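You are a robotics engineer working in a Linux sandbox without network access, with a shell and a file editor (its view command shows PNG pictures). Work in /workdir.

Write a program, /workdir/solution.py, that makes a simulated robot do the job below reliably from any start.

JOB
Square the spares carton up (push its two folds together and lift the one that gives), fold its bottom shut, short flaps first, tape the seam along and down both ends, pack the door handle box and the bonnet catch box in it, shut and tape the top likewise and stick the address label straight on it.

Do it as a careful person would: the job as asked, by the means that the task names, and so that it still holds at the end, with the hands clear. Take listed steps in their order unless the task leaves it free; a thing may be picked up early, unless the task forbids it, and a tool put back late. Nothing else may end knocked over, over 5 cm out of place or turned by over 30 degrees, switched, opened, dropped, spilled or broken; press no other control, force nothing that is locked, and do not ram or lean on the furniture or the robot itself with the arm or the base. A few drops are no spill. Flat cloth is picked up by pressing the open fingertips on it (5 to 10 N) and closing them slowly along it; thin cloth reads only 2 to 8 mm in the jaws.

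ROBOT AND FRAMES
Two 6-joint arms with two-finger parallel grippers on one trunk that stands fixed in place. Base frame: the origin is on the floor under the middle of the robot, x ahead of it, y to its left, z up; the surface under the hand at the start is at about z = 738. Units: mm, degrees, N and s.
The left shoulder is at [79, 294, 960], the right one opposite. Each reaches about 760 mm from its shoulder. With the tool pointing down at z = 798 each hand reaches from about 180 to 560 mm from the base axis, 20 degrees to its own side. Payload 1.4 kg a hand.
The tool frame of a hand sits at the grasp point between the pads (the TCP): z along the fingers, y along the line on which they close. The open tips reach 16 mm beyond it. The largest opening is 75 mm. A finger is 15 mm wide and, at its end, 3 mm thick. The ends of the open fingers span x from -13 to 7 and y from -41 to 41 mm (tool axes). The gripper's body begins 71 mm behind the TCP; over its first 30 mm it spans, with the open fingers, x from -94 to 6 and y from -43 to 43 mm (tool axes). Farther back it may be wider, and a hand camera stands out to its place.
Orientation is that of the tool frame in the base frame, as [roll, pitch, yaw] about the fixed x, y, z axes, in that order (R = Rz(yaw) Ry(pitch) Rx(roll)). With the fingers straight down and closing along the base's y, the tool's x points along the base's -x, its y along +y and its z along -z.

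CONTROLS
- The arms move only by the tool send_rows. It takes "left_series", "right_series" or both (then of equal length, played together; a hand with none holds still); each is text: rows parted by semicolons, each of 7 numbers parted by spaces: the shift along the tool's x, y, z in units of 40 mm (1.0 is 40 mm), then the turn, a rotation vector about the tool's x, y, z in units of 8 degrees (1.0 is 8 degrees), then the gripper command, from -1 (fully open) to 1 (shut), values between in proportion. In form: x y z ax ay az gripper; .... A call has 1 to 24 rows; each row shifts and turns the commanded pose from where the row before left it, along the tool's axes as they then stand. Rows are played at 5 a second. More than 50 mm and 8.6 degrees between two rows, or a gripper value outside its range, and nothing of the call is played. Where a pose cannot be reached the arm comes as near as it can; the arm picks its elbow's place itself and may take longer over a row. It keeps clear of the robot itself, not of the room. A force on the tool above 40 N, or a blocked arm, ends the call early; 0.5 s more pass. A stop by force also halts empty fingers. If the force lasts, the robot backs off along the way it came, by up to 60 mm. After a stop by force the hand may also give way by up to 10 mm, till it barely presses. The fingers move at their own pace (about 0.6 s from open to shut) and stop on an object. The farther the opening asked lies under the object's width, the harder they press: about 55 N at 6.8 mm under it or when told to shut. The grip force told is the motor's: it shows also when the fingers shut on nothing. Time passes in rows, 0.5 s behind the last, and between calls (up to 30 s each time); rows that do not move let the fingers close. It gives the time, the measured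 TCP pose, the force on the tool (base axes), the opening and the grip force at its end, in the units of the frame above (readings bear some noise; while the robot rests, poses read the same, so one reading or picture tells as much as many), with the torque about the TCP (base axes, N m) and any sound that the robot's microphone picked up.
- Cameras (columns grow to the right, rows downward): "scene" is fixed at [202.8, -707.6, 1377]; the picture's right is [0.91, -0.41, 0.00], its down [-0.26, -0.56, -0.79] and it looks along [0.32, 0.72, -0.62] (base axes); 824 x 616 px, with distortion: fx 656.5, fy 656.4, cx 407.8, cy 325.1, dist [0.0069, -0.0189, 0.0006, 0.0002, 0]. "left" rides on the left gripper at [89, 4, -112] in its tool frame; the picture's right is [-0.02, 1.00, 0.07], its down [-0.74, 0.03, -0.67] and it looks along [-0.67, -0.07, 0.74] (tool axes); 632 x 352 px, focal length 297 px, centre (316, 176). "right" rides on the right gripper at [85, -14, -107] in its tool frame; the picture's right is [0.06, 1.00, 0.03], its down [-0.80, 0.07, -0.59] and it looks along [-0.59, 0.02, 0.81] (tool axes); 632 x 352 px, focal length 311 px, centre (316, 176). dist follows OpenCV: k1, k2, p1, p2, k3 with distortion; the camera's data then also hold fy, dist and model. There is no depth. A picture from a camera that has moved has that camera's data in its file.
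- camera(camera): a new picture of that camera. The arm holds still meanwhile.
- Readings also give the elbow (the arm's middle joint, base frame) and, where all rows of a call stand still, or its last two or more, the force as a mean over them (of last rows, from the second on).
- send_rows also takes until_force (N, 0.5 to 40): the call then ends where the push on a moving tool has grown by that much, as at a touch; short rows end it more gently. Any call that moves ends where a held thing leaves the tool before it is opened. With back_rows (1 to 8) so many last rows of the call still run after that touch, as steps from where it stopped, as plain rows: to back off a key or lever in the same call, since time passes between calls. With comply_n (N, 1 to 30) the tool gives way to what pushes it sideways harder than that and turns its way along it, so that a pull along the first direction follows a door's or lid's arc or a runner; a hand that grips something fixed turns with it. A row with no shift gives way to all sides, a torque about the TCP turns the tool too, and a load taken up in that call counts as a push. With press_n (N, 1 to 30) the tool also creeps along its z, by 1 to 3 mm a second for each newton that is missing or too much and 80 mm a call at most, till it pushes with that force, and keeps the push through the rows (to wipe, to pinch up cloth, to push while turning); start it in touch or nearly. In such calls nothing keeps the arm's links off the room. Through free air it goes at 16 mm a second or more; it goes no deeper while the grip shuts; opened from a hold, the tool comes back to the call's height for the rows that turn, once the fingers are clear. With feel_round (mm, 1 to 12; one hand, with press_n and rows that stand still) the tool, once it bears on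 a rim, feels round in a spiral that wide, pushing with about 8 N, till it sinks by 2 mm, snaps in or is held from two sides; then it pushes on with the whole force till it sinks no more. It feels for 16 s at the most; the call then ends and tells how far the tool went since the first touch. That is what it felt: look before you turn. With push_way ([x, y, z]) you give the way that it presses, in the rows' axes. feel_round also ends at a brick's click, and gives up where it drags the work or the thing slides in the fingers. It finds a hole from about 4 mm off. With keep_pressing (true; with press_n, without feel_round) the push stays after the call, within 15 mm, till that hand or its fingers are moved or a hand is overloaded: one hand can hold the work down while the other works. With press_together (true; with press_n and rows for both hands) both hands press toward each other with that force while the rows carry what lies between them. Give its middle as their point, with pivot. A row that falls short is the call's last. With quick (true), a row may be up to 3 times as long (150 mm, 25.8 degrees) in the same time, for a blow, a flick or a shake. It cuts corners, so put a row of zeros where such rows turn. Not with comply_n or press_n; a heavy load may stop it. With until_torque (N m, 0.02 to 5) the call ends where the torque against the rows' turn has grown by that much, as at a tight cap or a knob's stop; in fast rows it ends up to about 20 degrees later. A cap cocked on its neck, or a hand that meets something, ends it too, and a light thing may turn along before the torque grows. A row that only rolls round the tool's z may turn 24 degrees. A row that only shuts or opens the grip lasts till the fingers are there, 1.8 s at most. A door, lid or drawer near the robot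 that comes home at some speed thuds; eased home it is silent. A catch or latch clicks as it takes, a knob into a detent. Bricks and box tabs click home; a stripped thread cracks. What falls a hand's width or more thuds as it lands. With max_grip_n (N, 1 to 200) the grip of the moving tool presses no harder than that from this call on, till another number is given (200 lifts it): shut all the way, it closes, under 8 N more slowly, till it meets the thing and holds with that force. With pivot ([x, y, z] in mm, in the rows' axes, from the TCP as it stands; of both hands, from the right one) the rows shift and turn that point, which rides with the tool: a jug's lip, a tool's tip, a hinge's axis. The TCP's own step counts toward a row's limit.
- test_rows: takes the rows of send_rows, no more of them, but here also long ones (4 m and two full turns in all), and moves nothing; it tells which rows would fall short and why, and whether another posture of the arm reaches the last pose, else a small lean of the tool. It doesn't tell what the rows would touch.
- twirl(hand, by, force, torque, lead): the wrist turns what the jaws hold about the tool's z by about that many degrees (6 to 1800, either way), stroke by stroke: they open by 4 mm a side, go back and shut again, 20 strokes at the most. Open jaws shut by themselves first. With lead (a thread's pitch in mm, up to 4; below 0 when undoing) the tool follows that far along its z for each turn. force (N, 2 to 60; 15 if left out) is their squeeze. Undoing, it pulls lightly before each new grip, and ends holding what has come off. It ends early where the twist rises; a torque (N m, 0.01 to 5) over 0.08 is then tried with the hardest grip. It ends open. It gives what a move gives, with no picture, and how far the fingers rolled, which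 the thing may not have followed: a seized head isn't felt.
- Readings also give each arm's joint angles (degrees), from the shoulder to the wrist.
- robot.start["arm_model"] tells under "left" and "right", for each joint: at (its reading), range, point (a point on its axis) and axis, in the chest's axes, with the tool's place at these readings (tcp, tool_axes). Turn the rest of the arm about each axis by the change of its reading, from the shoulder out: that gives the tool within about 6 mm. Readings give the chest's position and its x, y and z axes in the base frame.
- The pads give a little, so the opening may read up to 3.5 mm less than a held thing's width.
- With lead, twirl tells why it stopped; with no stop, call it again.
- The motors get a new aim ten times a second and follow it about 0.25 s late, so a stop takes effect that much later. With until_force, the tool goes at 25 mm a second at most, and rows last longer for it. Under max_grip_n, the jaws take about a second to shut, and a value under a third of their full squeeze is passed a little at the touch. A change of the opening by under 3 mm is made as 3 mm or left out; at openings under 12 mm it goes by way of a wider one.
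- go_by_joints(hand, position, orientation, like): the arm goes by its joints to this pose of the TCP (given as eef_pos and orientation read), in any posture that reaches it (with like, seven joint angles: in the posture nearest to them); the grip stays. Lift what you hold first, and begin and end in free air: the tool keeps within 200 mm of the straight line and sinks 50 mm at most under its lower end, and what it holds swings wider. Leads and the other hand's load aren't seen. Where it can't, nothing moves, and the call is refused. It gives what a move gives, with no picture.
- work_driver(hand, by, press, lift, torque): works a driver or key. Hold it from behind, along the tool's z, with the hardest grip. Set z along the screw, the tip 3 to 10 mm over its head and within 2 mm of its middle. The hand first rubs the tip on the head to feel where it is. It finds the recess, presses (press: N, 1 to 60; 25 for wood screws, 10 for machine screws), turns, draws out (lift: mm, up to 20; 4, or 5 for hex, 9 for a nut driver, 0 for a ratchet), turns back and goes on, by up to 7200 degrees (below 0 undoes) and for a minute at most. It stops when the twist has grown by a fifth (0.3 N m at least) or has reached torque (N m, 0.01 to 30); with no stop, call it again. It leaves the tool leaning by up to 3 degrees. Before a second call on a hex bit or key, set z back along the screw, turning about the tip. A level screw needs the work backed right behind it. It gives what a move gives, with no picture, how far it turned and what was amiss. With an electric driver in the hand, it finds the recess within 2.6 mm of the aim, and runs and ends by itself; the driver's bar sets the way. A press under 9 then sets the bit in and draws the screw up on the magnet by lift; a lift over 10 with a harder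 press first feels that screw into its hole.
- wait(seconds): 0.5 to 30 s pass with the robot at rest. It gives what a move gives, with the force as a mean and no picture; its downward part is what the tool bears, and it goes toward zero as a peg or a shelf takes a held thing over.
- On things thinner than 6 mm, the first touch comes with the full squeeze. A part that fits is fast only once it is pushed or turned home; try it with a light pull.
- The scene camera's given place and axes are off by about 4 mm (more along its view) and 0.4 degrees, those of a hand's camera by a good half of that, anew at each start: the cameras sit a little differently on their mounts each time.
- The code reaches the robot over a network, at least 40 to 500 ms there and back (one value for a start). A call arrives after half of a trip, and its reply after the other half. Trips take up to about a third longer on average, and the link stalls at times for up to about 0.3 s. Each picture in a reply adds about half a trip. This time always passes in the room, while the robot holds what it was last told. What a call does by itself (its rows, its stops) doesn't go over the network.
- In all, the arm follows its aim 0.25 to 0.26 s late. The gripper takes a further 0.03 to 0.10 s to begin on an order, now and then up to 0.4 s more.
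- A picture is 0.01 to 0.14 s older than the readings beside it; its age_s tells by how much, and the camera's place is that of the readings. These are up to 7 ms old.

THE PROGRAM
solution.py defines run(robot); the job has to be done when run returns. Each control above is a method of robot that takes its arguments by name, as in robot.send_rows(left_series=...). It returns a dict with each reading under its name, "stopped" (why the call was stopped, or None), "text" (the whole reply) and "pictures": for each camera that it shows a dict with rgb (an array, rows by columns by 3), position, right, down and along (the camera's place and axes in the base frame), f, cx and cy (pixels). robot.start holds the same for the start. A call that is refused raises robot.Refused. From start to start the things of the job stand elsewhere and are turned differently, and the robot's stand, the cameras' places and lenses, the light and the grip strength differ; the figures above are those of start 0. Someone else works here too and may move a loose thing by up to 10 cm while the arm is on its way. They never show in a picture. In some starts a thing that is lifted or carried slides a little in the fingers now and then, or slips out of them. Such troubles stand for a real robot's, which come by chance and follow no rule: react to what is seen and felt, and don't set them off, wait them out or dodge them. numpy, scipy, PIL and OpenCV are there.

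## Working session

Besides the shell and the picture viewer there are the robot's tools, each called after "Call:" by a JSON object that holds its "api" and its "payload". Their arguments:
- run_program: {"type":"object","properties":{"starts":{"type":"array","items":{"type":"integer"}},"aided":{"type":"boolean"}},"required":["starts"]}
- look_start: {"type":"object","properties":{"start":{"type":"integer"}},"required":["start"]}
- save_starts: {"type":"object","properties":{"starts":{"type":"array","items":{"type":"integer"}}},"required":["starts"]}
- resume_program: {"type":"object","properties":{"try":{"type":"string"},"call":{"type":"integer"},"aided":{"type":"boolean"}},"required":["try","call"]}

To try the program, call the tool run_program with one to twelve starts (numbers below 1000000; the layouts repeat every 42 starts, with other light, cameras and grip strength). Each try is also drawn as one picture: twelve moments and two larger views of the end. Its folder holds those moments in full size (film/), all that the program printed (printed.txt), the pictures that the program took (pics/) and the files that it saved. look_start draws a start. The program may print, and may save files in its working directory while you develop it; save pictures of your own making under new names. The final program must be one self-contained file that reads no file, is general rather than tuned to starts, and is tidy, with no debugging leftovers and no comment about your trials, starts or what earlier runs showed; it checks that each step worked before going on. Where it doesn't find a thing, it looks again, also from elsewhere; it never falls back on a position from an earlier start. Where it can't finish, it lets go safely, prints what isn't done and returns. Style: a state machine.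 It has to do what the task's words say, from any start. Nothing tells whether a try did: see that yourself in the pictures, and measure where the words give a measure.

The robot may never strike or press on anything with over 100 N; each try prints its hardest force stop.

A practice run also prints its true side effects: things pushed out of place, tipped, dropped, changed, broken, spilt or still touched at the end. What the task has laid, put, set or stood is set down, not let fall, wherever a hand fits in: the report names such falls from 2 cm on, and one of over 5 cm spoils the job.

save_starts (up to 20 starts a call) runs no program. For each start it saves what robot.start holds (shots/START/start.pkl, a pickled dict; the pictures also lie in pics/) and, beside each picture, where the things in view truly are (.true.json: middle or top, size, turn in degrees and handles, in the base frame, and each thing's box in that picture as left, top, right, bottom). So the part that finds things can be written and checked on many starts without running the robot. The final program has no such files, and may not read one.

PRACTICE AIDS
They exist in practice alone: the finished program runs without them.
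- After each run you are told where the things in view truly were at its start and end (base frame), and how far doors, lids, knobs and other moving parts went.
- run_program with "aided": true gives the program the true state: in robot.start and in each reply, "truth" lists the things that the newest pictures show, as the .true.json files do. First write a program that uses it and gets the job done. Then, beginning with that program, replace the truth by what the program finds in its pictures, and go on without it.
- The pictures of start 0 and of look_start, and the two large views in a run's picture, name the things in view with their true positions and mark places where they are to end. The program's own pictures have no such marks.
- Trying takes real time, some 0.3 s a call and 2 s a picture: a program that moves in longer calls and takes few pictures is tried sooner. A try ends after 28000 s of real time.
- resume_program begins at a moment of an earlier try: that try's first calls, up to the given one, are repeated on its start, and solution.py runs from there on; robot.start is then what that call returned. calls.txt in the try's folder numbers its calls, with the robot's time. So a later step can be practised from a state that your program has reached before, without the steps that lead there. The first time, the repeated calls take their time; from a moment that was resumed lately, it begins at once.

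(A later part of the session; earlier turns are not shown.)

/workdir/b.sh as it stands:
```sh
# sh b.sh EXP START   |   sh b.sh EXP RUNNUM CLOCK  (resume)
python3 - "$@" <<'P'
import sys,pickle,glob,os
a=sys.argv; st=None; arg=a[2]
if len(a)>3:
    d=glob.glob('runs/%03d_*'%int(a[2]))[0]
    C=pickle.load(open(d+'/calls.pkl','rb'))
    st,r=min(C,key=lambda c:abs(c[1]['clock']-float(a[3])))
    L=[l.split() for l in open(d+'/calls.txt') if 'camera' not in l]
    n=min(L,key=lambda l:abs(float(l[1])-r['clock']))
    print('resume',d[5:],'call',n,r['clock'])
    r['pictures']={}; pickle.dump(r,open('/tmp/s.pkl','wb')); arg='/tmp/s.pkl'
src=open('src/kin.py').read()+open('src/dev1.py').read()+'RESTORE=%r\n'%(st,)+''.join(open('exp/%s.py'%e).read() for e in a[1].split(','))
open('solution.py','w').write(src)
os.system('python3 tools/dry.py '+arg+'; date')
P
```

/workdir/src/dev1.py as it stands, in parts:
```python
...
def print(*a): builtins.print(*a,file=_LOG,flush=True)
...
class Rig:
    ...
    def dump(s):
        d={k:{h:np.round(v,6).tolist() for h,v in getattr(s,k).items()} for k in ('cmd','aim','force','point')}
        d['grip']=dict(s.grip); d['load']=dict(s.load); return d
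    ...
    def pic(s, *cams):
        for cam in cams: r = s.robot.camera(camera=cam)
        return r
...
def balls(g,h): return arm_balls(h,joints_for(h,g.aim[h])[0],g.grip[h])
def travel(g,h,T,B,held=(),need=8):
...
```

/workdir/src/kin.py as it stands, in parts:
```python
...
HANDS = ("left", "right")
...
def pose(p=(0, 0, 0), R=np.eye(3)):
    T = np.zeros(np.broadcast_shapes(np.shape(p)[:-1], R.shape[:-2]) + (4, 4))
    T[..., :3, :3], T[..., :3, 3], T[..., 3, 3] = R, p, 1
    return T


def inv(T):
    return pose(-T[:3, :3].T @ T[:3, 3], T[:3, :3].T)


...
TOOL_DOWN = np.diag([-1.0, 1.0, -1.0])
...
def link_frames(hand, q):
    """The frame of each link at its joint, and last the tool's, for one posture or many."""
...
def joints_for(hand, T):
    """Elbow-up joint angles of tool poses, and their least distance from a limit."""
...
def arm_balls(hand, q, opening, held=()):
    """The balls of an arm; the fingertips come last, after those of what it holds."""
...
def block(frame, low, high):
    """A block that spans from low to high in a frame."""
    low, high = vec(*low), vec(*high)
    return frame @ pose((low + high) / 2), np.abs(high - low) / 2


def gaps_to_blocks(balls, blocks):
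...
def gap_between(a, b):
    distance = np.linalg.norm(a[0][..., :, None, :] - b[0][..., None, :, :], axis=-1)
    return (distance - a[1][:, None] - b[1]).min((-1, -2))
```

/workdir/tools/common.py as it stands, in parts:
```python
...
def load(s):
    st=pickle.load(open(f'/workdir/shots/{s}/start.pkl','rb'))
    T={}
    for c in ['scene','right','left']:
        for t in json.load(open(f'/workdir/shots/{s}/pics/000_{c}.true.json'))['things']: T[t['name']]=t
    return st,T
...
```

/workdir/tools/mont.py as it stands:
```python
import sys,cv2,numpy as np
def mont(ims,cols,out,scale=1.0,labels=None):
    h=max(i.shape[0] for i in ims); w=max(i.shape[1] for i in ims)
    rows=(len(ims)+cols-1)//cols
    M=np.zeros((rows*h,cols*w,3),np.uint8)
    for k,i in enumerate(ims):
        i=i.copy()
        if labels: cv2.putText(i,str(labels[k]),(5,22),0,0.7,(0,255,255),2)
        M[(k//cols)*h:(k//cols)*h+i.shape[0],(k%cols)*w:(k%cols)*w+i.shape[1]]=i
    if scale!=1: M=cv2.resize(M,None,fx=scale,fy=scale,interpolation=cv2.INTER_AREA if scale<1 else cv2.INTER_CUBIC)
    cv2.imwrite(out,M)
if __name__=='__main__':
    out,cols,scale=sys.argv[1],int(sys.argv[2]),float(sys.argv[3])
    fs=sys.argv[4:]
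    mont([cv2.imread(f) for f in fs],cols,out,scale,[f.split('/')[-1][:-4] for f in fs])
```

```bash
cd /workdir && for f in e8 e11 f1 e15 e19 f3 f2 e22 e23 e24 e25; do echo "### $f"; cat exp/$f.py; done
```

```text
### e8

def square(g):
    g.grip={'left':0,'right':10}
    T=g.truth(); c=T['carton']; zt=c['foot_top_z'][0]
    F=pose(c['centre'][:2]+[zt],rot(Z,c['yaw'])); u=F[:3,0]; w=F[:3,1]
    zl=-Z+u*1.1+w*0.3; zr=-Z-u*0.8+w*0.2
    RL=axes(zl, np.cross(zl,Z)); RR=axes(zr, -np.cross(zr,Z))
    L=apply(F,vec(-122,0,8)); R=apply(F,vec(274,0,9))
    g.go(left=tip(L+Z*40,RL),right=tip(R+Z*40,RR))
    g.path(left=[tip(L,RL),(tip(L,RL),-Z*2)],right=[tip(R,RR),(tip(R,RR),-Z*2)],step=8)
    L+=u*19; R-=u*17
    g.path(left=[(tip(L,RL),-Z*2),(tip(L,RL),-Z*3+u*8)],right=[(tip(R,RR),-Z*2),(tip(R,RR),-Z*3-u*8)],step=4); g.show('push')
    def at(a,f,fz=0):
        p=apply(F,vec(105+150*cs(a),0,6+150*sn(a))); d=unit(p-L)
        return (tip(L,RL),d*f-Z*2),(tip(p,RR),-d*f-Z*fz)
    for seq in ([(6,8),(9,16),(20,16)],[(30,11),(45,6),(60,4),(75,3),(90,3)],[(100,2,1),(110,1,2)]):
        W=[at(*x) for x in seq]
        g.path(left=[x[0] for x in W],right=[x[1] for x in W],step=8); g.show(seq[-1]); g.state('')
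    g.go(right=at(112,0,3)[1])
    g.path(left=[tip(L,RL),tip(L-u*30+Z*15,RL),tip(L-u*120+Z*110,RL)],step=15); g.state('left away'); g.show('')
    for a in (125,140):
        g.go(right=at(a,0,3)[1],step=8); g.state(a); g.show('',['right'])
    g.pic('scene')
    for k in range(2):
        g.path(right=[at(a,0,3)[1] for a in (125,112,125,140)],step=10); g.state('cycle')
    g.path(right=[at(a,0,f)[1] for a,f in ((125,2),(110,1),(100,0))],step=10); g.state('back')
    g.go(right=shifted(g.aim['right'],Z*30+u*80)); g.state('free','scene')
def trunnion(F,psi,beta,gap,side):
    """F: carton frame with x = u; pitch psi about u from straight down."""
    u=unit(F[:3,0]*vec(1,1,0)); w=np.cross(Z,u); d=-Z*cs(psi)+w*sn(psi); i=u*side
    return tip(F[:3,3]-i*(108.4+gap),axes(i*cs(beta)+d*sn(beta),i*sn(beta)-d*cs(beta)))
def flip(g,z1,lift,p0=80,p1=-10,dst=None):
    F,th=cframe(g); u=unit(F[:3,0]*vec(1,1,0))
    S={'left':1,'right':-1}
    def both(F,psi,gap,f=0): return {h:(trunnion(F,psi,35,gap,s),u*s*f) for h,s in S.items()}
    g.swing(**{h:v[0] for h,v in both(shifted(F,Z*80),p0,60).items()})
    g.go(**both(F,p0,30)); g.go(**both(F,p0,3),step=8); g.go(**both(F,p0,3,6)); g.show('press'); g.state('press','scene')
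    E=pose(list(F[:2,3] if dst is None else dst)+[z1],F[:3,:3])
    W=[both(shifted(blend(F,E,t),Z*lift*l),p0+(p1-p0)*t,3,6) for t,l in ((0,.7),(.25,1),(.5,1),(.75,1),(1,.5))]
    g.path(**{h:[x[h] for x in W] for h in HANDS},step=12,turn=4); g.show('turned'); g.state('turned','scene')
    g.go(**both(E,p1,3,6),step=5); g.state('down')
    g.go(**both(E,p1,3,0)); g.go(**both(E,p1,50,0),step=12); g.state('free','scene')
def main(g):
    square(g)
    g.grip={'left':70,'right':70}
    flip(g,738+127,55,dst=(420,-150))
### e11

def stand(g,E,h='left',b=25,ga=35,u0=-15):
    F,th=cframe(g)
    def grip(b,bp=None,back=0):
        d=vec(0,-cs(b),sn(b)); m=vec(0,sn(b),cs(b)); bp=b if bp is None else bp
        z=-d*cs(ga)+X*sn(ga)
        return pose(vec(u0,-50.6,76.7)+48*vec(0,-cs(bp),sn(bp))-z*back,axes(z,np.cross(m,z)*sg))
    def way(): return [shifted(blend(F,E,t),Z*l)@grip(bb) for t,l,bb in ((0,0,b),(.15,25,b),(.3,42,b),(.5,48,15),(.75,38,8),(1,12,3),(1,0,0))]
    M={}
    for sg in (1,-1): M[sg]=joints_for(h,np.array(way()+[F@grip(b,8,60)]))[1].min()
    print('#',M); sg=max(M,key=M.get)
    g.grip[h]=60
    travel(g,h,F@grip(b,8,70),room(g)+[tube(F)])
    g.go(**{h:F@grip(b,8)},step=12); g.state('in')
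    g.grip[h]=25; g.go(**{h:F@grip(b,18)}); g.grip[h]=0; g.go(**{h:F@grip(b)}); g.jaws(**{h:0}); g.state('grip'); print(g.r[h+'_width'])
    for T in way()[1:]:
        g.go(**{h:T},step=15,turn=5)

    g.assume=E
    g.jaws(**{h:50}); g.state('open'); g.go(**{h:E@grip(0,0,70)},step=12); g.state('free')
def main(g):
    g.truth('scene')
    g.swing(right=pose((330,-480,1000),rot(Z,-20)@TOOL_DOWN))
    stand(g,pose((370,-110,865),rot(Z,-75)@rot(X,-90)))
    g.r=g.robot.wait(seconds=5); g.state('end','scene')
### f1

def hinges(g):
    """Standing carton: rim frame B and hinge frames (x along, y outward, z up) by wall name."""
    F,th=cframe(g); u=unit(F[:3,0]*vec(1,1,0)); n=unit(F[:3,2]*vec(1,1,0)); t=u*cs(th)+n*sn(th); m=u*sn(th)-n*cs(th); c=F[:3,3]
    H={k:pose(c+p+Z*z,axes(Z,np.cross(o,Z))) for k,p,o,z in (('r',u*105,m,46.7),('l',-u*105,-m,46.7),('b',t*75,n,50.6),('f',-t*75,-n,50.6))}
    return pose(c+Z*50.6,axes(Z,u)),H
def full(B,top=77): return block(B,(-112,-80,-178),(112,80,top))
def over(H,x,side,lean=0,tilt=0):
    """Orientation over a hinge frame: camera toward side*x, hand leaning toward +x by lean, outward by tilt."""
    return H[:3,:3]@rot(X,-tilt)@rot(Y,lean)@axes(-Z,X*side)
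def gripat(H,x,side,lean=0,tilt=0,up=0): return pose(apply(H,vec(x,1.7,56+up)),over(H,x,side,lean,tilt))
def pad(H,x,R,a,w,rho=55):
    sg=np.sign(R[:,1]@H[:3,1]); p=apply(H,vec(x,-rho*sn(a)+3.4*cs(a),rho*cs(a)+3.4*sn(a)))
    return pose(p-R@vec(-3,sg*w/2,16),R)
def margin(h,*T): return round(float(joints_for(h,np.array(T))[1].min()))
def take(g,h,k,x,side,lean=0,tilt=0):
    B,H=hinges(g); g.grip[h]=45; print('# take',h,k,margin(h,gripat(H[k],x,side,lean,tilt,45),gripat(H[k],x,side,lean,tilt)))
    travel(g,h,gripat(H[k],x,side,lean,tilt,45),room(g)+[full(B)])
    g.go(**{h:gripat(H[k],x,side,lean,tilt)},step=12); g.jaws(**{h:0}); g.state('took '+k); print(g.r[h+'_width'])
def push(g,h,k,x,side,angles,lean=0,tilt=0,w=45,come=True,lean1=None):
    B,H=hinges(g); lean1=lean if lean1 is None else lean1
    P=lambda a: pad(H[k],x,over(H[k],x,side,lean+(lean1-lean)*np.clip(a/90,0,1),tilt),a,w); g.grip[h]=w
    print('# push',h,k,margin(h,shifted(P(-15),Z*30)),[margin(h,P(a)) for a in (0,45,90,120)],[round(gap_between(arm_balls(h,joints_for(h,P(a))[0],w),balls(g,HANDS[h=='left']))) for a in (0,90)])
    if come: travel(g,h,shifted(P(-15),Z*30),room(g)+[full(B)])
    else: g.jaws(**{h:w})
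    g.go(**{h:P(-15)}); a0=-15
    for a in angles:
        g.path(**{h:[P(b) for b in np.linspace(a0,a,2+int(abs(a-a0)/15))[1:]]},step=8); a0=a; g.state(a); g.show('   ',[h])
        if a==max(angles) and a==angles[-2]: g.pic(h)
def twist(g,h,k,x,side,lean,angles=(20,35,50),tilt=8,last=100):
    take(g,h,k,x,side,lean,4); B,H=hinges(g); H=H[k]; G=g.aim[h]
    def tw(a): return H@pose(R=rot(X,a+4))@inv(H)@G
    print('# twist',[margin(h,tw(a)) for a in angles])
    for a in angles: g.go(**{h:(tw(a),-Z*2)},turn=4); g.state(a); g.show('   ',[h])
    g.pic('scene')
    R=g.aim[h][:3,:3]
    for w in (15,30,45):
        g.grip[h]=w; g.go(**{h:(pad(H,x,R,a,w,41),-Z*2)})
    g.state('opened'); R1=over(H,x,side,lean,tilt)
    g.path(**{h:[(pad(H,x,blend(pose(R=R),pose(R=R1),t)[:3,:3],a+10*t,45,41),-Z*(2+3*t)) for t in (.25,.5,.75,1)]}); g.state('upright'); g.show('   ',[h])
    for b in (80,last): g.go(**{h:(pad(H,x,R1,b,45,41),-Z*6)},step=6); g.state(b); g.show('   ',[h])
    g.path(**{h:[pad(H,x,R1,80,45,41),pad(H,x,R1,50,45,41),shifted(pad(H,x,R1,0,45,41),Z*50)]},step=10); g.state('rel','scene')
### e15

def main(g):
    g.truth('scene')
    B,H=hinges(g); w=36; g.grip={'left':w,'right':w}
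    K={'left':('l',-26,-1,-1),'right':('r',26,1,1)}
    def P(a,f,rho=55): return {h:(pad(H[k],x,over(H[k],x,s,l*np.interp(a,(0,90),(12,5)),16),a,w,rho),H[k][:3,:3]@vec(0,-cs(a),-sn(a))*f) for h,(k,x,s,l) in K.items()}
    print('#',[gap_between(*[arm_balls(h,joints_for(h,P(a,0)[h][0])[0],w) for h in HANDS]).round() for a in (0,90,135)])
    for h in HANDS: travel(g,h,shifted(P(-15,0)[h][0],Z*35),room(g)+[full(B)])
    g.go(**P(-15,0))
    for a,f in ((0,0),(10,2.5),(20,4),(35,4.5),(50,5),(65,5),(80,5),(95,5),(115,5),(135,5),(145,5),(120,3),(90,0),(60,0),(90,1),(120,4),(145,5),(120,3),(90,0),(60,0),(40,0)):
        g.go(**P(a,f),step=6); g.state(a); g.show('  ')
        if a in (95,145): g.pic('scene')
    g.truth('scene')
### e19

def main(g):
    g.truth('scene')
    g.go(**{h:shifted(g.aim[h],Z*45+Y*s*30) for h,s in zip(HANDS,(1,-1))})
    g.swing(right=pose((350,-330,1020),rot(Y,-25)@TOOL_DOWN))
    take(g,'left','b',-20,-1,-42); B,H=hinges(g); F=cframe(g)[0]; Q=inv(F)@g.aim['left']
    E=pose((385,-65,865),rot(Z,-44)@rot(X,-90)); W=[shifted(blend(F,E,t),Z*8)@Q for t in np.linspace(0,1,4)]+[E@Q]; print('#',margin('left',*W))
    g.path(left=W); g.assume=E; g.jaws(left=45); g.go(left=shifted(g.aim['left'],Z*45)); g.state('turned','scene')
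    B,H=hinges(g); w=36; g.grip={'left':w,'right':w}
    K={}
    for h,k in (('left','b'),('right','f')):
        best=max((joints_for(h,np.array([shifted(pad(H[k],-15,over(H[k],0,s,l,np.interp(a,(0,75),(20,42))),a,36,50),Z*(35 if a<0 else 0)) for a in (-15,0,45,90)]))[1].min()-abs(l)*.5,s,l) for s in (1,-1) for l in range(-35,36,5))
        K[h]=(k,-15)+best[1:]; print('#',best)
    def P(a,f,rho=50): return {h:(pad(H[k],x,over(H[k],x,s,l,np.interp(a,(0,75),(20,42))),a,w,rho),H[k][:3,:3]@vec(0,-cs(a),-sn(a))*f) for h,(k,x,s,l) in K.items()}
    print('#',[gap_between(*[arm_balls(h,joints_for(h,P(a,0)[h][0])[0],w) for h in HANDS]).round() for a in (0,45,65,90)],[margin(h,P(a,0)[h][0]) for h in HANDS for a in (0,90)])
    for h in HANDS: travel(g,h,shifted(P(-15,0)[h][0],Z*35),room(g)+[full(B)])
    g.go(**P(-15,0))
    for a,f in ((0,0),(10,3),(20,6),(35,7),(50,7),(65,7),(80,7),(90,8),(70,2),(40,0)):
        g.go(**P(a,f),step=6)
        if a in (50,90,40): g.state(a); g.show('  ')
    g.go(**{h:shifted(P(0,0)[h][0],Z*25) for h in HANDS})
    g.swing(right=pose((350,-380,1020),rot(Y,-25)@TOOL_DOWN))
    getgun(g); g.show('gun')
    g.truth('scene'); B,H=hinges(g); B=shifted(B,Z*3.4)
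    g.grip['left']=50; g.swing(left=hold(B,-70,70)[0])
    g.swing(right=work(B,170,50,90)[0]); gun(g,'over',B,'scene','left','right')
### f3

def stance(H,h):
    """Orientation of a shut hand at a flap, tilted outward."""
    best=max((joints_for(h,np.array([tip(apply(H,vec(0,-d,z)),over(H,0,s,l,35)) for d,z in ((-25,60),(-25,-15),(55,0))]))[1].min()-abs(l)*.6,s,l) for s in (1,-1) for l in range(-30,31,5))
    print('# stance',h,best); return over(H,0,best[1],best[2],35)
def crease(g,K,f,last=90,rest=0):
    B,H=hinges(g); R={h:stance(H[k],h) for h,k in K.items()}; g.grip={'left':0,'right':0}
    def P(h,d,z,fh=0,fv=0): return tip(apply(H[K[h]],vec(0,-d,z)),R[h]),H[K[h]][:3,:3]@vec(0,-fh,-fv)
    for h in HANDS: travel(g,h,P(h,-35,30)[0],room(g)+[full(B)])
    for h in HANDS:
        o=HANDS[h=='left']
        g.go(**{h:P(h,-25,52),o:P(o,-25,-15)})
        for d,z,fh,fv in [(-7,52,0,0),(9,52,.8*f,.15*f),(22,50,.8*f,.4*f)]+[(57*sn(a)-7*cs(a),57*cs(a)+7*sn(a),max(0,f*cs(a)),f*sn(a)*(1.3 if a==90 else 1)) for a in (45,60,75,last)]:
            g.go(**{h:P(h,d,z,fh,fv),o:P(o,-7,-15,fh)},step=6); g.state(round(d)); g.show('  ')
        if rest: g.r=g.robot.wait(seconds=rest)
        g.path(**{h:[P(h,50,30),P(h,30,55),P(h,-30,55)],o:[P(o,-30,-15)]},step=12); g.state('rel','scene'); B,H=hinges(g)
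### f2

KNOWN=('carton','inside','door handle box','bonnet catch box','address label','label feeder','leaflet','blue tape gun')
G1=pose([-58,-17,2],rot(Y,-15)@TOOL_DOWN)
G=G1@pose(R=rot(Z,180))
ROLLER=vec(141,-50,0)
def gun(g,tag,B,*cams):
    if cams: g.truth(cams[0]); [g.pic(c) for c in cams[1:]]
    g.state(tag); T=g.T; R=B[:3,:3]
    print('    roller',apply(inv(B)@g.at('right')@inv(G),ROLLER).round(),'F',(g.r['right_force']@R).round(),'L',apply(inv(B)@g.at('left'),TIP).round(),(g.r['left_force']@R).round(),[(n,{k:v for k,v in T[n].items() if k not in('name','box')}) for n in T if 'flap' not in n and 'wall' not in n and n not in KNOWN])
def work(B,x,z,phi,fx=0,fz=0,y=0):
    R=axes(-Y,X*cs(phi)-Z*sn(phi))
    return B@pose(vec(x,y,z)-R@ROLLER,R)@G,B[:3,:3]@vec(fx,0,fz)
def getgun(g):
    F=pose([487,-555,767],rot(Z,-15)); A=F@G1; g.grip['right']=60
    g.swing(right=shifted(A,Z*150)); g.go(right=shifted(A,Z*50)); g.go(right=A,step=10); g.jaws(right=0)
    g.load['right']=(4.5,tuple(float(x) for x in apply(inv(G1),vec(10,0,0))))
    F=pose([470,-530,767],rot(Z,45))
    g.path(right=[shifted(A,Z*15),shifted(F@G1,Z*15),F@G1],step=8); g.load['right']=None; g.go(right=F@G1); g.jaws(right=60)
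    g.go(right=shifted(F@G1,Z*80)); A=F@G; g.swing(right=shifted(A,Z*80)); g.pic('right'); g.go(right=A,step=10); g.jaws(right=0); print(g.r['right_width'])
    g.load['right']=(4.5,tuple(float(x) for x in apply(inv(G),vec(10,0,0)))); g.point['right']=apply(inv(G),ROLLER)
    g.path(right=[shifted(A,Z*60),shifted(A,vec(-100,80,230))],step=15)
def hold(B,x,z,f=0,lean=40): return B@tip(vec(x,0,z),rot(Y,-lean)@TOOL_DOWN),-Z*f
### e22

def main(g):
    g.truth('scene'); h='left'
    crease(g,{'left':'b','right':'f'},7.5,90,10)
    g.go(right=shifted(g.aim['right'],vec(0,-60,30)))
    getgun(g); g.truth('scene')
    B,H=hinges(g); B=shifted(B,Z*3.4)
    g.grip['left']=70; travel(g,h,hold(B,-65,80)[0],room(g)+[full(B)])
    g.swing(right=work(B,170,50,90)[0]); gun(g,'over',B,'left')
    g.path(left=[hold(B,-65,38),hold(B,-65,22,8),hold(B,-65,7,16)],step=6); gun(g,'hold',B,'left')
### e23

G=pose([-58,-17,2],rot(Y,-36)@TOOL_DOWN@rot(Z,180))
def main(g):
    g.truth('scene'); B,H=hinges(g); B=shifted(B,Z*3.4); g.pic('right')
    g.load['right']=(4.5,tuple(float(x) for x in apply(inv(G),vec(10,0,0)))); g.point['right']=apply(inv(G),ROLLER)
    W=[(160,20,92),(150,-40,92),(122,-40,92),(108,-40,92,-1.5),(108,-40,92,-8),(108,-20,92,-7),(108,5,90,-6),(108,15,88,-2),(105,26,85,-1,0),(90,26,85,-1,0),(80,24,85,-1,-10),(50,24,85,-1,-12),(20,24,85,-1,-12),(40,80,85)]
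    print('#',[margin('right',work(B,*w)[0]) for w in W],[round(gap_between(arm_balls('right',joints_for('right',work(B,*w)[0])[0],22),balls(g,'left'))) for w in W])
    for i,w in enumerate(W):
        g.go(right=work(B,*w),step=5 if i>1 else 15); gun(g,w,B,*{4:('scene',),8:('scene','left'),12:('scene','left'),13:('scene','left')}.get(i,()))
### e24

G=pose([-58,-17,2],rot(Y,-36)@TOOL_DOWN@rot(Z,180)); ROLLER=vec(148,-37,0)
GUNB=np.array([(26,7,0,60),(141,-50,12,16),(141,-50,-12,18),(100,-30,-10,25),(-60,-17,0,20),(-100,-17,0,20),(-140,-17,0,20)],float)
def main(g):
    g.truth('scene'); B,H=hinges(g); B=shifted(B,Z*3.4)
    held=np.c_[apply(inv(G),GUNB[:,:3]),GUNB[:,3]]
    g.point['right']=apply(inv(G),ROLLER)
    g.path(left=[hold(B,-70,10),hold(B,-90,50)],step=8); gun(g,'lifted',B,'left')
    g.grip['left']=0
    bs=[arm_balls('right',joints_for('right',work(B,*w)[0])[0],22,held) for w in ((-92,12,38),(-121,-55,35),(-121,-55,55),(-125,-55,75),(-150,-55,65))]
    other=np.vstack([b[0] for b in bs]),np.hstack([b[1] for b in bs])
    for x in (-10,20,50): R=search('left',[(apply(B,vec(x,15,4)),np.eye(3),room(g)+[full(B,0)])],other=other,ok=lambda O:O[:,2,2]<-.55,O=ORIENT[:4000])
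    R=search('left',[(apply(B,vec(5,15,4)),np.eye(3),room(g)+[full(B,0)])],other=other,ok=lambda O:O[:,2,2]<-.55,O=ORIENT[:4000])
    def L(x,y,z,f=0,fx=0): return tip(apply(B,vec(x,y,z)),R),B[:3,:3]@vec(fx,0,-f)
    g.path(left=[shifted(hold(B,-90,50)[0],B[:3,1]*70),L(-60,100,30)])
    def gap(w,l): return round(gap_between(arm_balls('right',joints_for('right',work(B,*w)[0])[0],22,held),arm_balls('left',joints_for('left',l[0])[0],0)))
    W=[(0,12.5,75,-2,-12),(-50,12.5,55,-2,-12),(-92,12.5,38,-2,-12)]
    print('#',[margin('right',work(B,*w)[0]) for w in W],[gap(w,L(-60,100,30)) for w in W])
    for w in W: g.go(right=work(B,*w),step=6); gun(g,w,B)
    g.path(left=[L(5,60,25),L(5,20,20),L(5,15,4),L(5,15,4,22)],step=10); gun(g,'held',B,'scene')
    W=[(-105,12.5,35,-2,-10),(-117,9,35,2,-8),(-121,-3,35,7,-2),(-121,-25,35,8,-2),(-121,-55,35,8,-2),(-121,-57,50,8,-2),(-124,-57,65,8,-2),(-129,-57,80,8,-2),(-150,-57,70),(-150,30,60)]
    print('#',[margin('right',work(B,*w)[0]) for w in W],[gap(w,L(5,15,4)) for w in W])
    for i,w in enumerate(W):
        g.go(right=work(B,*w),step=5,turn=3); gun(g,w,B,*{4:('scene',),7:('scene',),9:('scene','left','right')}.get(i,()))
### e25

def main(g):
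    rs=np.random.RandomState(3); log=[]
    B=room(g)+[block(np.eye(4),(0,-900,700),(900,900,830)),block(np.eye(4),(300,420,700),(1500,900,2000))]
    for h in HANDS:
        o=HANDS[h=='left']; sg=1 if h=='left' else -1
        travel(g,o,pose((270,-sg*300,1000),TOOL_DOWN),B)
        P=g.robot.start['pictures'][h]; C=inv(pose(g.robot.start[h+'_eef_pos'],Rotation.from_euler('xyz',g.robot.start[h+'_orientation'],degrees=True).as_matrix()))@pose(P['position'],np.column_stack([P['right'],P['down'],P['along']]))
        n=0
        while n<34:
            q=rs.uniform([-75,-30,40,-60,-60,-100],[75,60,150,85,60,100]); T=link_frames(h,q)[-1]; K=T@C
            if abs(joints_for(h,T)[0]-q).max()>1 or K[2,2]>-.4 or K[2,3]>1250: continue
            p=K[:3,3]+K[:3,2]*(760-K[2,3])/K[2,2]
            if np.linalg.norm(p[:2]-(480,-30))>130: continue
            b=arm_balls(h,q,75)
            if gaps_to_blocks(b,B).min()<15 or gap_between(b,balls(g,o))<60: continue
            try: travel(g,h,T,B)
            except RuntimeError: continue
            r=g.pic(h); n+=1; log.append((h,{k:v for k,v in g.r.items() if k not in('pictures','truth')},r.get('truth')))
    pickle.dump(log,open('log.pkl','wb'))
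```

```bash
cd /workdir && cat tools/common.py tools/ba.py tools/dry.py; cat /tmp/r.py
```

```text
import sys,pickle,json,glob,os
sys.path.insert(0,'/workdir/tools')
from mont import mont
exec(open('/workdir/src/kin.py').read())
np.set_printoptions(precision=1,suppress=True,linewidth=170)
def load(s):
    st=pickle.load(open(f'/workdir/shots/{s}/start.pkl','rb'))
    T={}
    for c in ['scene','right','left']:
        for t in json.load(open(f'/workdir/shots/{s}/pics/000_{c}.true.json'))['things']: T[t['name']]=t
    return st,T
def loadpic(f):
    P=json.load(open(f[:-4]+'.json')); P={k:(np.array(v) if isinstance(v,list) else v) for k,v in P.items()}
    P['rgb']=cv2.imread(f)[:,:,::-1].copy(); return P
def proj(P,pts):
    d=np.asarray(pts,float)-P['position']
    z=d@P['along']; z=np.where(z<1,np.nan,z); x=d@P['right']/z; y=d@P['down']/z
    if 'dist' in P:
        k1,k2,p1,p2,k3=P['dist']; r2=x*x+y*y; r2=np.where(r2>1.2,np.nan,r2); s=1+k1*r2+k2*r2*r2+k3*r2**3
        x,y=x*s+2*p1*x*y+p2*(r2+2*x*x),y*s+p1*(r2+2*y*y)+2*p2*x*y
    return np.stack([P['cx']+P['f']*x,P['cy']+P.get('fy',P['f'])*y],-1)
def ray(P,uv):
    uv=np.asarray(uv,float).reshape(-1,1,2)
    K=np.array([[P['f'],0,P['cx']],[0,P.get('fy',P['f']),P['cy']],[0,0,1]])
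    n=cv2.undistortPoints(uv,K,np.array(P.get('dist',np.zeros(5)),float)).reshape(-1,2)
    return n[:,:1]*P['right']+n[:,1:]*P['down']+P['along']
def back(P,uv,z):
    d=ray(P,uv); return P['position']+d*((z-P['position'][2])/d[:,2:])
def topdown(P,z,x0=-100,x1=1100,y0=-1000,y1=700,res=4):
    xs=np.arange(x1,x0,-res); ys=np.arange(y1,y0,-res)
    G=np.stack(list(np.meshgrid(xs,ys,indexing='ij'))+[np.full((len(xs),len(ys)),z)],-1)
    uv=np.nan_to_num(proj(P,G),nan=-99).astype(np.float32)
    return cv2.remap(P['rgb'][:,:,::-1].copy(),uv[...,0],uv[...,1],cv2.INTER_CUBIC if res<1.5 else cv2.INTER_LINEAR)
exec(open('/workdir/tools/common.py').read())
import scipy.sparse as sp, scipy.sparse.linalg as spl
from scipy.sparse.csgraph import connected_components
def tool(r,h): return pose(r[h+'_eef_pos'],Rotation.from_euler('xyz',r[h+'_orientation'],degrees=True).as_matrix())
def cam(P):
    U,_,V=np.linalg.svd(np.column_stack([P['right'],P['down'],P['along']])); return pose(P['position'],U@V)
def fmask(P,A,w):
    m=np.full(P['rgb'].shape[:2],255,np.uint8)
    for s in (1,-1):
        pts=[(x,s*(w/2+y),z) for x,y,z in ((9,-4,22),(9,7,22),(-14,-4,20),(9,29,-52),(9,29,-66),(9,-4,-66),(-60,-4,-35),(-94,-4,-44))]
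        cv2.fillConvexPoly(m,cv2.convexHull(np.nan_to_num(proj(P,apply(A,pts))).astype(np.int32)),0)
    cv2.fillConvexPoly(m,cv2.convexHull(np.nan_to_num(proj(P,apply(A,[(8,y,z) for y in(-66,66) for z in(-56,-90)]))).astype(np.int32)),0)
    return m
s=int(sys.argv[1]); d='runs/033_start%d/'%s
fs=sorted(glob.glob(d+'pics/*.png'))[3:]; L=pickle.load(open(d+'log.pkl','rb'))
V=[]
for f,(h,r,_) in list(zip(fs,L))+[(d+'pics/000_scene.png',('scene',None,None))]:
    P=loadpic(f); m=fmask(P,tool(r,h),75) if r else None
    k,de=cv2.SIFT_create(contrastThreshold=.015).detectAndCompute(cv2.cvtColor(P['rgb'],cv2.COLOR_RGB2GRAY),m)
    C=cam(P); n=ray(P,[p.pt for p in k])@C[:3,:3]
    V.append(dict(h=h,r=r,P=P,C=C,n=n[:,:2]/n[:,2:],d=np.sqrt(de/de.sum(1,keepdims=True)),f=P['f']))
off=np.cumsum([0]+[len(v['n']) for v in V]); E=[]
for i in range(len(V)):
    for j in range(i):
        a,b=V[i],V[j]; D=np.sqrt(np.maximum(2-2*a['d']@b['d'].T,0)); o=D.argmin(1); p=np.partition(D,1,1)
        ok=np.nonzero((p[:,0]<.75*p[:,1])&(D.argmin(0)[o]==np.arange(len(o))))[0]
        if len(ok)<16: continue
        Em,inl=cv2.findEssentialMat(a['n'][ok],b['n'][o[ok]],np.eye(3),cv2.RANSAC,.999,1.2/330)
        ok=ok[inl.ravel()>0]
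        if len(ok)>=16: E.append(np.c_[off[i]+ok,off[j]+o[ok]])
print(len(E),'pairs'); E=np.vstack(E); N=off[-1]
_,lab=connected_components(sp.coo_matrix((np.ones(len(E)),E.T),(N,N)),directed=False)
view=np.repeat(np.arange(len(V)),np.diff(off)); n=np.vstack([v['n'] for v in V]); keep=np.bincount(lab)[lab]>=3
view,n,pt=view[keep],n[keep],np.unique(lab[keep],return_inverse=True)[1]; M=pt.max()+1
C0=np.array([v['C'] for v in V]); C=C0.copy(); f=np.array([v['f'] for v in V])[view]
def tri(C,w):
    d=np.einsum('nij,nj->ni',C[view,:3,:3],np.c_[n,np.ones(len(n))]); d/=np.linalg.norm(d,axis=1)[:,None]
    A=(np.eye(3)-d[:,:,None]*d[:,None])*w[:,None,None]; S=np.zeros((M,3,3))+np.eye(3)*1e-7; b=np.zeros((M,3))+1e-7*vec(500,0,750)
    np.add.at(S,pt,A); np.add.at(b,pt,np.einsum('nij,nj->ni',A,C[view,:3,3])); return np.linalg.solve(S,b[...,None])[...,0]
w=np.ones(len(n)); nv=len(V); pp=np.zeros(2)
for it,sc in enumerate([40,30,20,15,10,7,5,3,2,1.5,1,1,.8,.8,.8,.8]):
    Xw=tri(C,w); R=C[view,:3,:3]; dd=Xw[pt]-C[view,:3,3]; c=np.einsum('nji,nj->ni',R,dd); z=np.maximum(c[:,2],30)
    e=(c[:,:2]/z[:,None]-n)*f[:,None]; w=1/(1+(e**2).sum(1)/sc**2)**2*(c[:,2]>30)+1e-6
    Jp=np.zeros((len(n),2,3)); Jp[:,0,0]=Jp[:,1,1]=f/z; Jp[:,:,2]=-c[:,:2]*(f/z**2)[:,None]; Jx=Jp@R.transpose(0,2,1)
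    Jc=np.concatenate([-Jx,np.cross(Jx,dd[:,None,:])*np.pi/180],2)
    rows=np.arange(2*len(n)).reshape(-1,2,1); sw=np.sqrt(w)[:,None,None]
    J=sp.coo_matrix(((np.concatenate([Jc,Jx,np.broadcast_to(-np.eye(2),(len(n),2,2))],2)*sw).ravel(),(np.broadcast_to(rows,(len(n),2,11)).ravel(),np.broadcast_to(np.c_[view[:,None]*6+np.arange(6),nv*6+pt[:,None]*3+np.arange(3),0*pt[:,None]+nv*6+M*3+np.arange(2)][:,None],(len(n),2,11)).ravel()))).tocsr()
    pr=np.r_[np.tile([1/100]*3+[1/9]*3,nv)*.25,np.full(3*M,1e-6),1,1]; x0=np.r_[np.array([np.r_[a[:3,3]-b[:3,3],to_rotvec(a[:3,:3]@b[:3,:3].T)] for a,b in zip(C,C0)]).ravel(),np.zeros(3*M+2)]
    dx=spl.spsolve((J.T@J+sp.diags(pr)).tocsc(),-J.T@(e*sw[:,0]).ravel()-pr*x0)
    for i in range(nv): C[i]=pose(C[i,:3,3]+dx[6*i:6*i+3],from_rotvec(dx[6*i+3:6*i+6])@C[i,:3,:3])
    n=n+dx[-2:]/f[:,None]; pp+=dx[-2:]
good=np.bincount(view,w>.15,nv); print('pp',pp.round(2).tolist(),'median err',np.median(np.linalg.norm(e,axis=1)).round(2),'inl',(w>.15).mean().round(2),good.astype(int))
pickle.dump(dict(C=C,C0=C0,good=good,h=[v['h'] for v in V],r=[v['r'] for v in V],X=Xw[np.bincount(pt,w>.15)>=3]),open('/tmp/ba%d.pkl'%s,'wb'))
"""Kinematic dry run: python3 tools/dry.py START | path/to/last.pkl"""
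exec(open('/workdir/tools/common.py').read())
import runpy,io,contextlib
class Mock:
    class Refused(Exception): pass
    def __init__(s,a):
        if a.isdigit():
            st,T=load(int(a)); st['truth']=list(T.values())
        else: st=pickle.load(open(a,'rb'))
        s.start=st; s.r=dict(st); s.n=0
        s.T={h:pose(st[h+'_eef_pos'],Rotation.from_euler('xyz',st[h+'_orientation'],degrees=True).as_matrix()) for h in HANDS}
    def rep(s):
        s.n+=1; s.r=dict(s.r); s.r['stopped']=None
        for h in HANDS:
            s.r[h+'_eef_pos']=s.T[h][:3,3].tolist(); s.r[h+'_orientation']=Rotation.from_matrix(s.T[h][:3,:3]).as_euler('xyz',degrees=True).tolist()
        return s.r
    def send_rows(s,**kw):
        for h in HANDS:
            if h+'_series' in kw:
                for row in kw[h+'_series'].split(';'):
                    v=np.array(row.split(),float); k=3 if kw.get('quick') else 1
                    assert np.linalg.norm(v[:3])*40<50*k and np.linalg.norm(v[3:6])*8<8.6*k,v
                    s.T[h]=s.T[h]@pose(v[:3]*40,from_rotvec(v[3:6]*8)); s.r[h+'_width']=(1-v[6])*37.5
        return s.rep()
    def go_by_joints(s,hand,position,orientation,like=None):
        s.T[hand]=pose(position,Rotation.from_euler('xyz',orientation,degrees=True).as_matrix()); return s.rep()
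    def wait(s,**k): return s.rep()
    def camera(s,**k): return s.rep()
m=Mock(sys.argv[1]); os.chdir('/tmp')
out=io.StringIO()
try:
    with contextlib.redirect_stdout(out): runpy.run_path('/workdir/solution.py')['run'](m)
    print("dry ok",m.n,"calls"); print("".join(l for l in open("out.txt") if l.startswith(("search","#"))))
except BaseException as e:
    import traceback; print("".join(l for l in open("out.txt") if l.startswith(("search","#")))); print([(f.name,f.lineno,f.line[:50]) for f in traceback.extract_tb(e.__traceback__)[2:5]],repr(e))
exec(open('tools/common.py').read())
def tool(r,h): return pose(r[h+'_eef_pos'],Rotation.from_euler('xyz',r[h+'_orientation'],degrees=True).as_matrix())
def d6(p): return pose(p[:3],from_rotvec(p[3:6]))
MASS=[(1,vec(0,0,130),1.4),(2,vec(120,0,50),1.0),(3,vec(40,0,-50),.45),(4,vec(0,0,-35),.4),(5,vec(0,0,-85),.6)]
def grav(h,q):
    F=link_frames(h,q); t=np.zeros(6)
    for i,c,m in MASS:
        p=apply(F[i],c)
        for j in range(i+1): t[j]+=np.cross(F[j][:3,:3]@JOINT_AXES[j],p-F[j][:3,3])@(-Z)*m*9.81/1000
    return t
for s in (13,55,97):
    D=pickle.load(open('/tmp/ba%d.pkl'%s,'rb')); I=[i for i in range(68) if D['good'][i]>=55]
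    T={i:tool(D['r'][i],D['h'][i]) for i in I}; Q={i:joints_for(D['h'][i],T[i])[0] for i in I}; Gq={i:grav(D['h'][i],Q[i]) for i in I}
    for model in (['off'],['off','base'],['off','sag'],['off','sag','play'],['off','sag','play','gain'],['off','sag','play','base']):
        def res(p):
            W=pose((400,0,900))@d6(p[:6])@pose((-400,0,-900)); out=[]; P=p[7:].reshape(2,-1,6)
            for i in I:
                h=D['h'][i]; a=dict(zip(['mount']+model,P[HANDS.index(h)])); z=np.zeros(6)
                q=Q[i]+a['off']+a.get('sag',z)*Gq[i]+a.get('play',z)*np.tanh(Gq[i]/.05)+a.get('gain',z)*(Q[i]-JOINT_ZERO)/100
                K=pose(BASE[h])@d6(a.get('base',z))@pose(-BASE[h])@link_frames(h,q)[-1]@inv(T[i])@D['C0'][i]@d6(a['mount']); C=W@D['C'][i]; C[:3,3]+=(C[:3,3]-(400,0,900))*p[6]/100
                out.append(np.r_[C[:3,3]-K[:3,3],to_rotvec(C[:3,:3]@K[:3,:3].T)*4])
            return np.r_[np.ravel(out),p*.05,(P[:,0]*[.5,.5,.3,5,5,5]).ravel()]
        o=least_squares(res,np.zeros(7+12*(1+len(model))),loss='soft_l1',f_scale=2,max_nfev=8); e=o.fun[:6*len(I)].reshape(-1,6)
        print(s,model,'rms',np.round(1.48*np.median(abs(e),0)/[1,1,1,4,4,4],2).tolist())
        if model in (['off'],['off','sag','play']):
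            for P in o.x[7:].reshape(2,-1,6): print('    ',*[np.round(x,2).tolist() for x in P])
```

```bash
cd /workdir && cat > exp/e26.py <<'E'

def main(g):
    rs=np.random.RandomState(3); log=[]
    B=[block(np.eye(4),(-200,-420,800),(125,420,900)),block(np.eye(4),(0,-900,700),(900,900,840)),block(np.eye(4),(300,330,700),(1500,900,2000)),block(np.eye(4),(520,-900,700),(1500,900,2000))]
    for h in HANDS:
        o=HANDS[h=='left']; sg=1 if h=='left' else -1
        travel(g,o,pose((270,-sg*260,1000),TOOL_DOWN),B)
        P=g.robot.start['pictures'][h]; C=inv(pose(g.robot.start[h+'_eef_pos'],Rotation.from_euler('xyz',g.robot.start[h+'_orientation'],degrees=True).as_matrix()))@pose(P['position'],np.column_stack([P['right'],P['down'],P['along']]))
        n=0
        while n<16:
            q=rs.uniform([-75,-30,40,-60,-60,-100],[75,60,150,85,60,100]); T=link_frames(h,q)[-1]; K=T@C
            if abs(joints_for(h,T)[0]-q).max()>1 or K[2,2]>-.4 or K[2,3]>1250: continue
            p=K[:3,3]+K[:3,2]*(760-K[2,3])/K[2,2]
            if np.linalg.norm(p[:2]-(520,-80))>130: continue
            b=arm_balls(h,q,75)
            if gaps_to_blocks(b,B).min()<15 or gap_between(b,balls(g,o))<60: continue
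            try: travel(g,h,T,B)
            except RuntimeError: continue
            r=g.pic(h); n+=1; log.append((h,{k:v for k,v in g.r.items() if k not in('pictures','truth')},r.get('truth')))
    pickle.dump(log,open('log.pkl','wb'))
E
python3 - <<'E'
exec(open('/workdir/tools/common.py').read())
for s in range(42):
    st,T=load(s); print(s,np.round(st['left_eef_pos']),np.round(st['right_eef_pos']),end=' | ')
    for n in ('spares carton','leaflet'):
        if n in T: print(np.round(T[n]['centre'][:2]),T[n]['yaw'],end=' ')
    print()
E
sh b.sh e26 0
```

```text
0 [338. 204. 951.] [321. -87. 953.] | [431. -83.] -82.0 
1 [336. 500. 952.] [ 289. -269.  954.] | [ 415. -253.] -87.0 
2 [ 296.  154. 1006.] [ 312. -115.  961.] | 
3 [334. 210. 952.] [270. -34. 952.] | [381. -39.] -112.0 
4 [270.  41. 949.] [ 332. -296.  994.] | [ 392. -265.] -12.0 
5 [ 263.   76. 1008.] [ 329. -218.  997.] | [ 501. -174.] -65.0 
6 [ 220.  494. 1011.] [ 357. -169.  952.] | 
7 [ 219.  490. 1015.] [ 330. -216.  953.] | [ 390. -134.] -81.0 
8 [ 291.  162. 1013.] [328. -67. 946.] | [382. -57.] -81.0 
9 [339. 265. 957.] [270. -42. 957.] | [434.  -2.] -66.0 
10 [324.  82. 962.] [ 315. -238.  994.] | [ 522. -457.] -153.0 
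11 [310. 121. 951.] [262. -78. 986.] | [512. -81.] -85.0 
12 [322.  90. 958.] [ 335. -209.  958.] | [ 335. -171.] -123.0 
13 [355. 172. 954.] [ 255.  -98. 1013.] | [ 394. -155.] -100.0 
14 [293. 158. 980.] [ 313. -113.  958.] | [360. -65.] -68.0 
15 [268.  47. 955.] [ 302. -299. 1025.] | [ 352. -223.] -49.0 
16 [339. 204. 953.] [ 300. -146.  994.] | [453. -25.] -117.0 
17 [ 312.  243. 1026.] [263. -75. 997.] | [470. -43.] -116.0 
18 [282. 430. 947.] [ 292. -161.  993.] | [ 526. -188.] -79.0 
19 [334. 208. 947.] [ 311. -116.  947.] | [495. -37.] -65.0 
20 [332. 216. 949.] [320. -90. 948.] | [343. -64.] -91.0 
21 [318. 104. 947.] [ 364. -227.  973.] | [ 451. -211.] -114.0 
22 [ 251.  106. 1026.] [ 302. -140. 1010.] | [455. -87.] -133.0 
23 [269.  39. 954.] [ 334. -253.  953.] | [ 484. -283.] -92.0 
24 [179. 518. 993.] [323. -84. 952.] | 
25 [291. 418. 962.] [ 342. -197.  963.] | [ 373. -157.] -147.0 [ 637. -472.] -143.0 
26 [314. 108. 977.] [ 306. -300.  977.] | [ 400. -149.] -84.0 
27 [321.  93. 951.] [ 364. -240.  951.] | [ 409. -136.] -81.0 
28 [357. 166. 948.] [ 316. -112.  980.] | [ 465. -106.] -96.0 
29 [ 270.   37. 1000.] [ 274. -191. 1021.] | [ 326. -188.] -64.0 
30 [ 286.  172. 1000.] [ 265.  -67. 1000.] | [365. -22.] -88.0 
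31 [260. 578. 962.] [ 293. -160.  986.] | [ 367. -145.] -108.0 
32 [267.  54. 952.] [ 365. -229.  952.] | [ 393. -232.] -87.0 
33 [346. 490. 953.] [ 332. -364.  990.] | [ 436. -344.] -112.0 [ 728. -367.] -104.0 
34 [314. 108. 953.] [ 299. -145. 1004.] | [ 364. -157.] -143.0 [ 664. -312.] -135.0 
35 [312. 117. 991.] [ 340. -200.  949.] | [ 370. -164.] -93.0 
36 [364. 469. 954.] [ 342. -251.  951.] | 
37 [ 307.  132. 1011.] [ 308. -123.  951.] | [394. -71.] -96.0 
38 [319.  94. 946.] [ 294. -159. 1011.] | [ 351. -170.] -3.0 
39 [354. 177. 960.] [ 304. -138. 1005.] | [478. -73.] -153.0 
40 [316. 106. 954.] [ 334. -210.  984.] | [ 492. -204.] -76.0 
41 [310. 120. 947.] [ 306. -133.  992.] | [ 376. -118.] -97.0 
dry ok 69 calls

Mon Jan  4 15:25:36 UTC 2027
```

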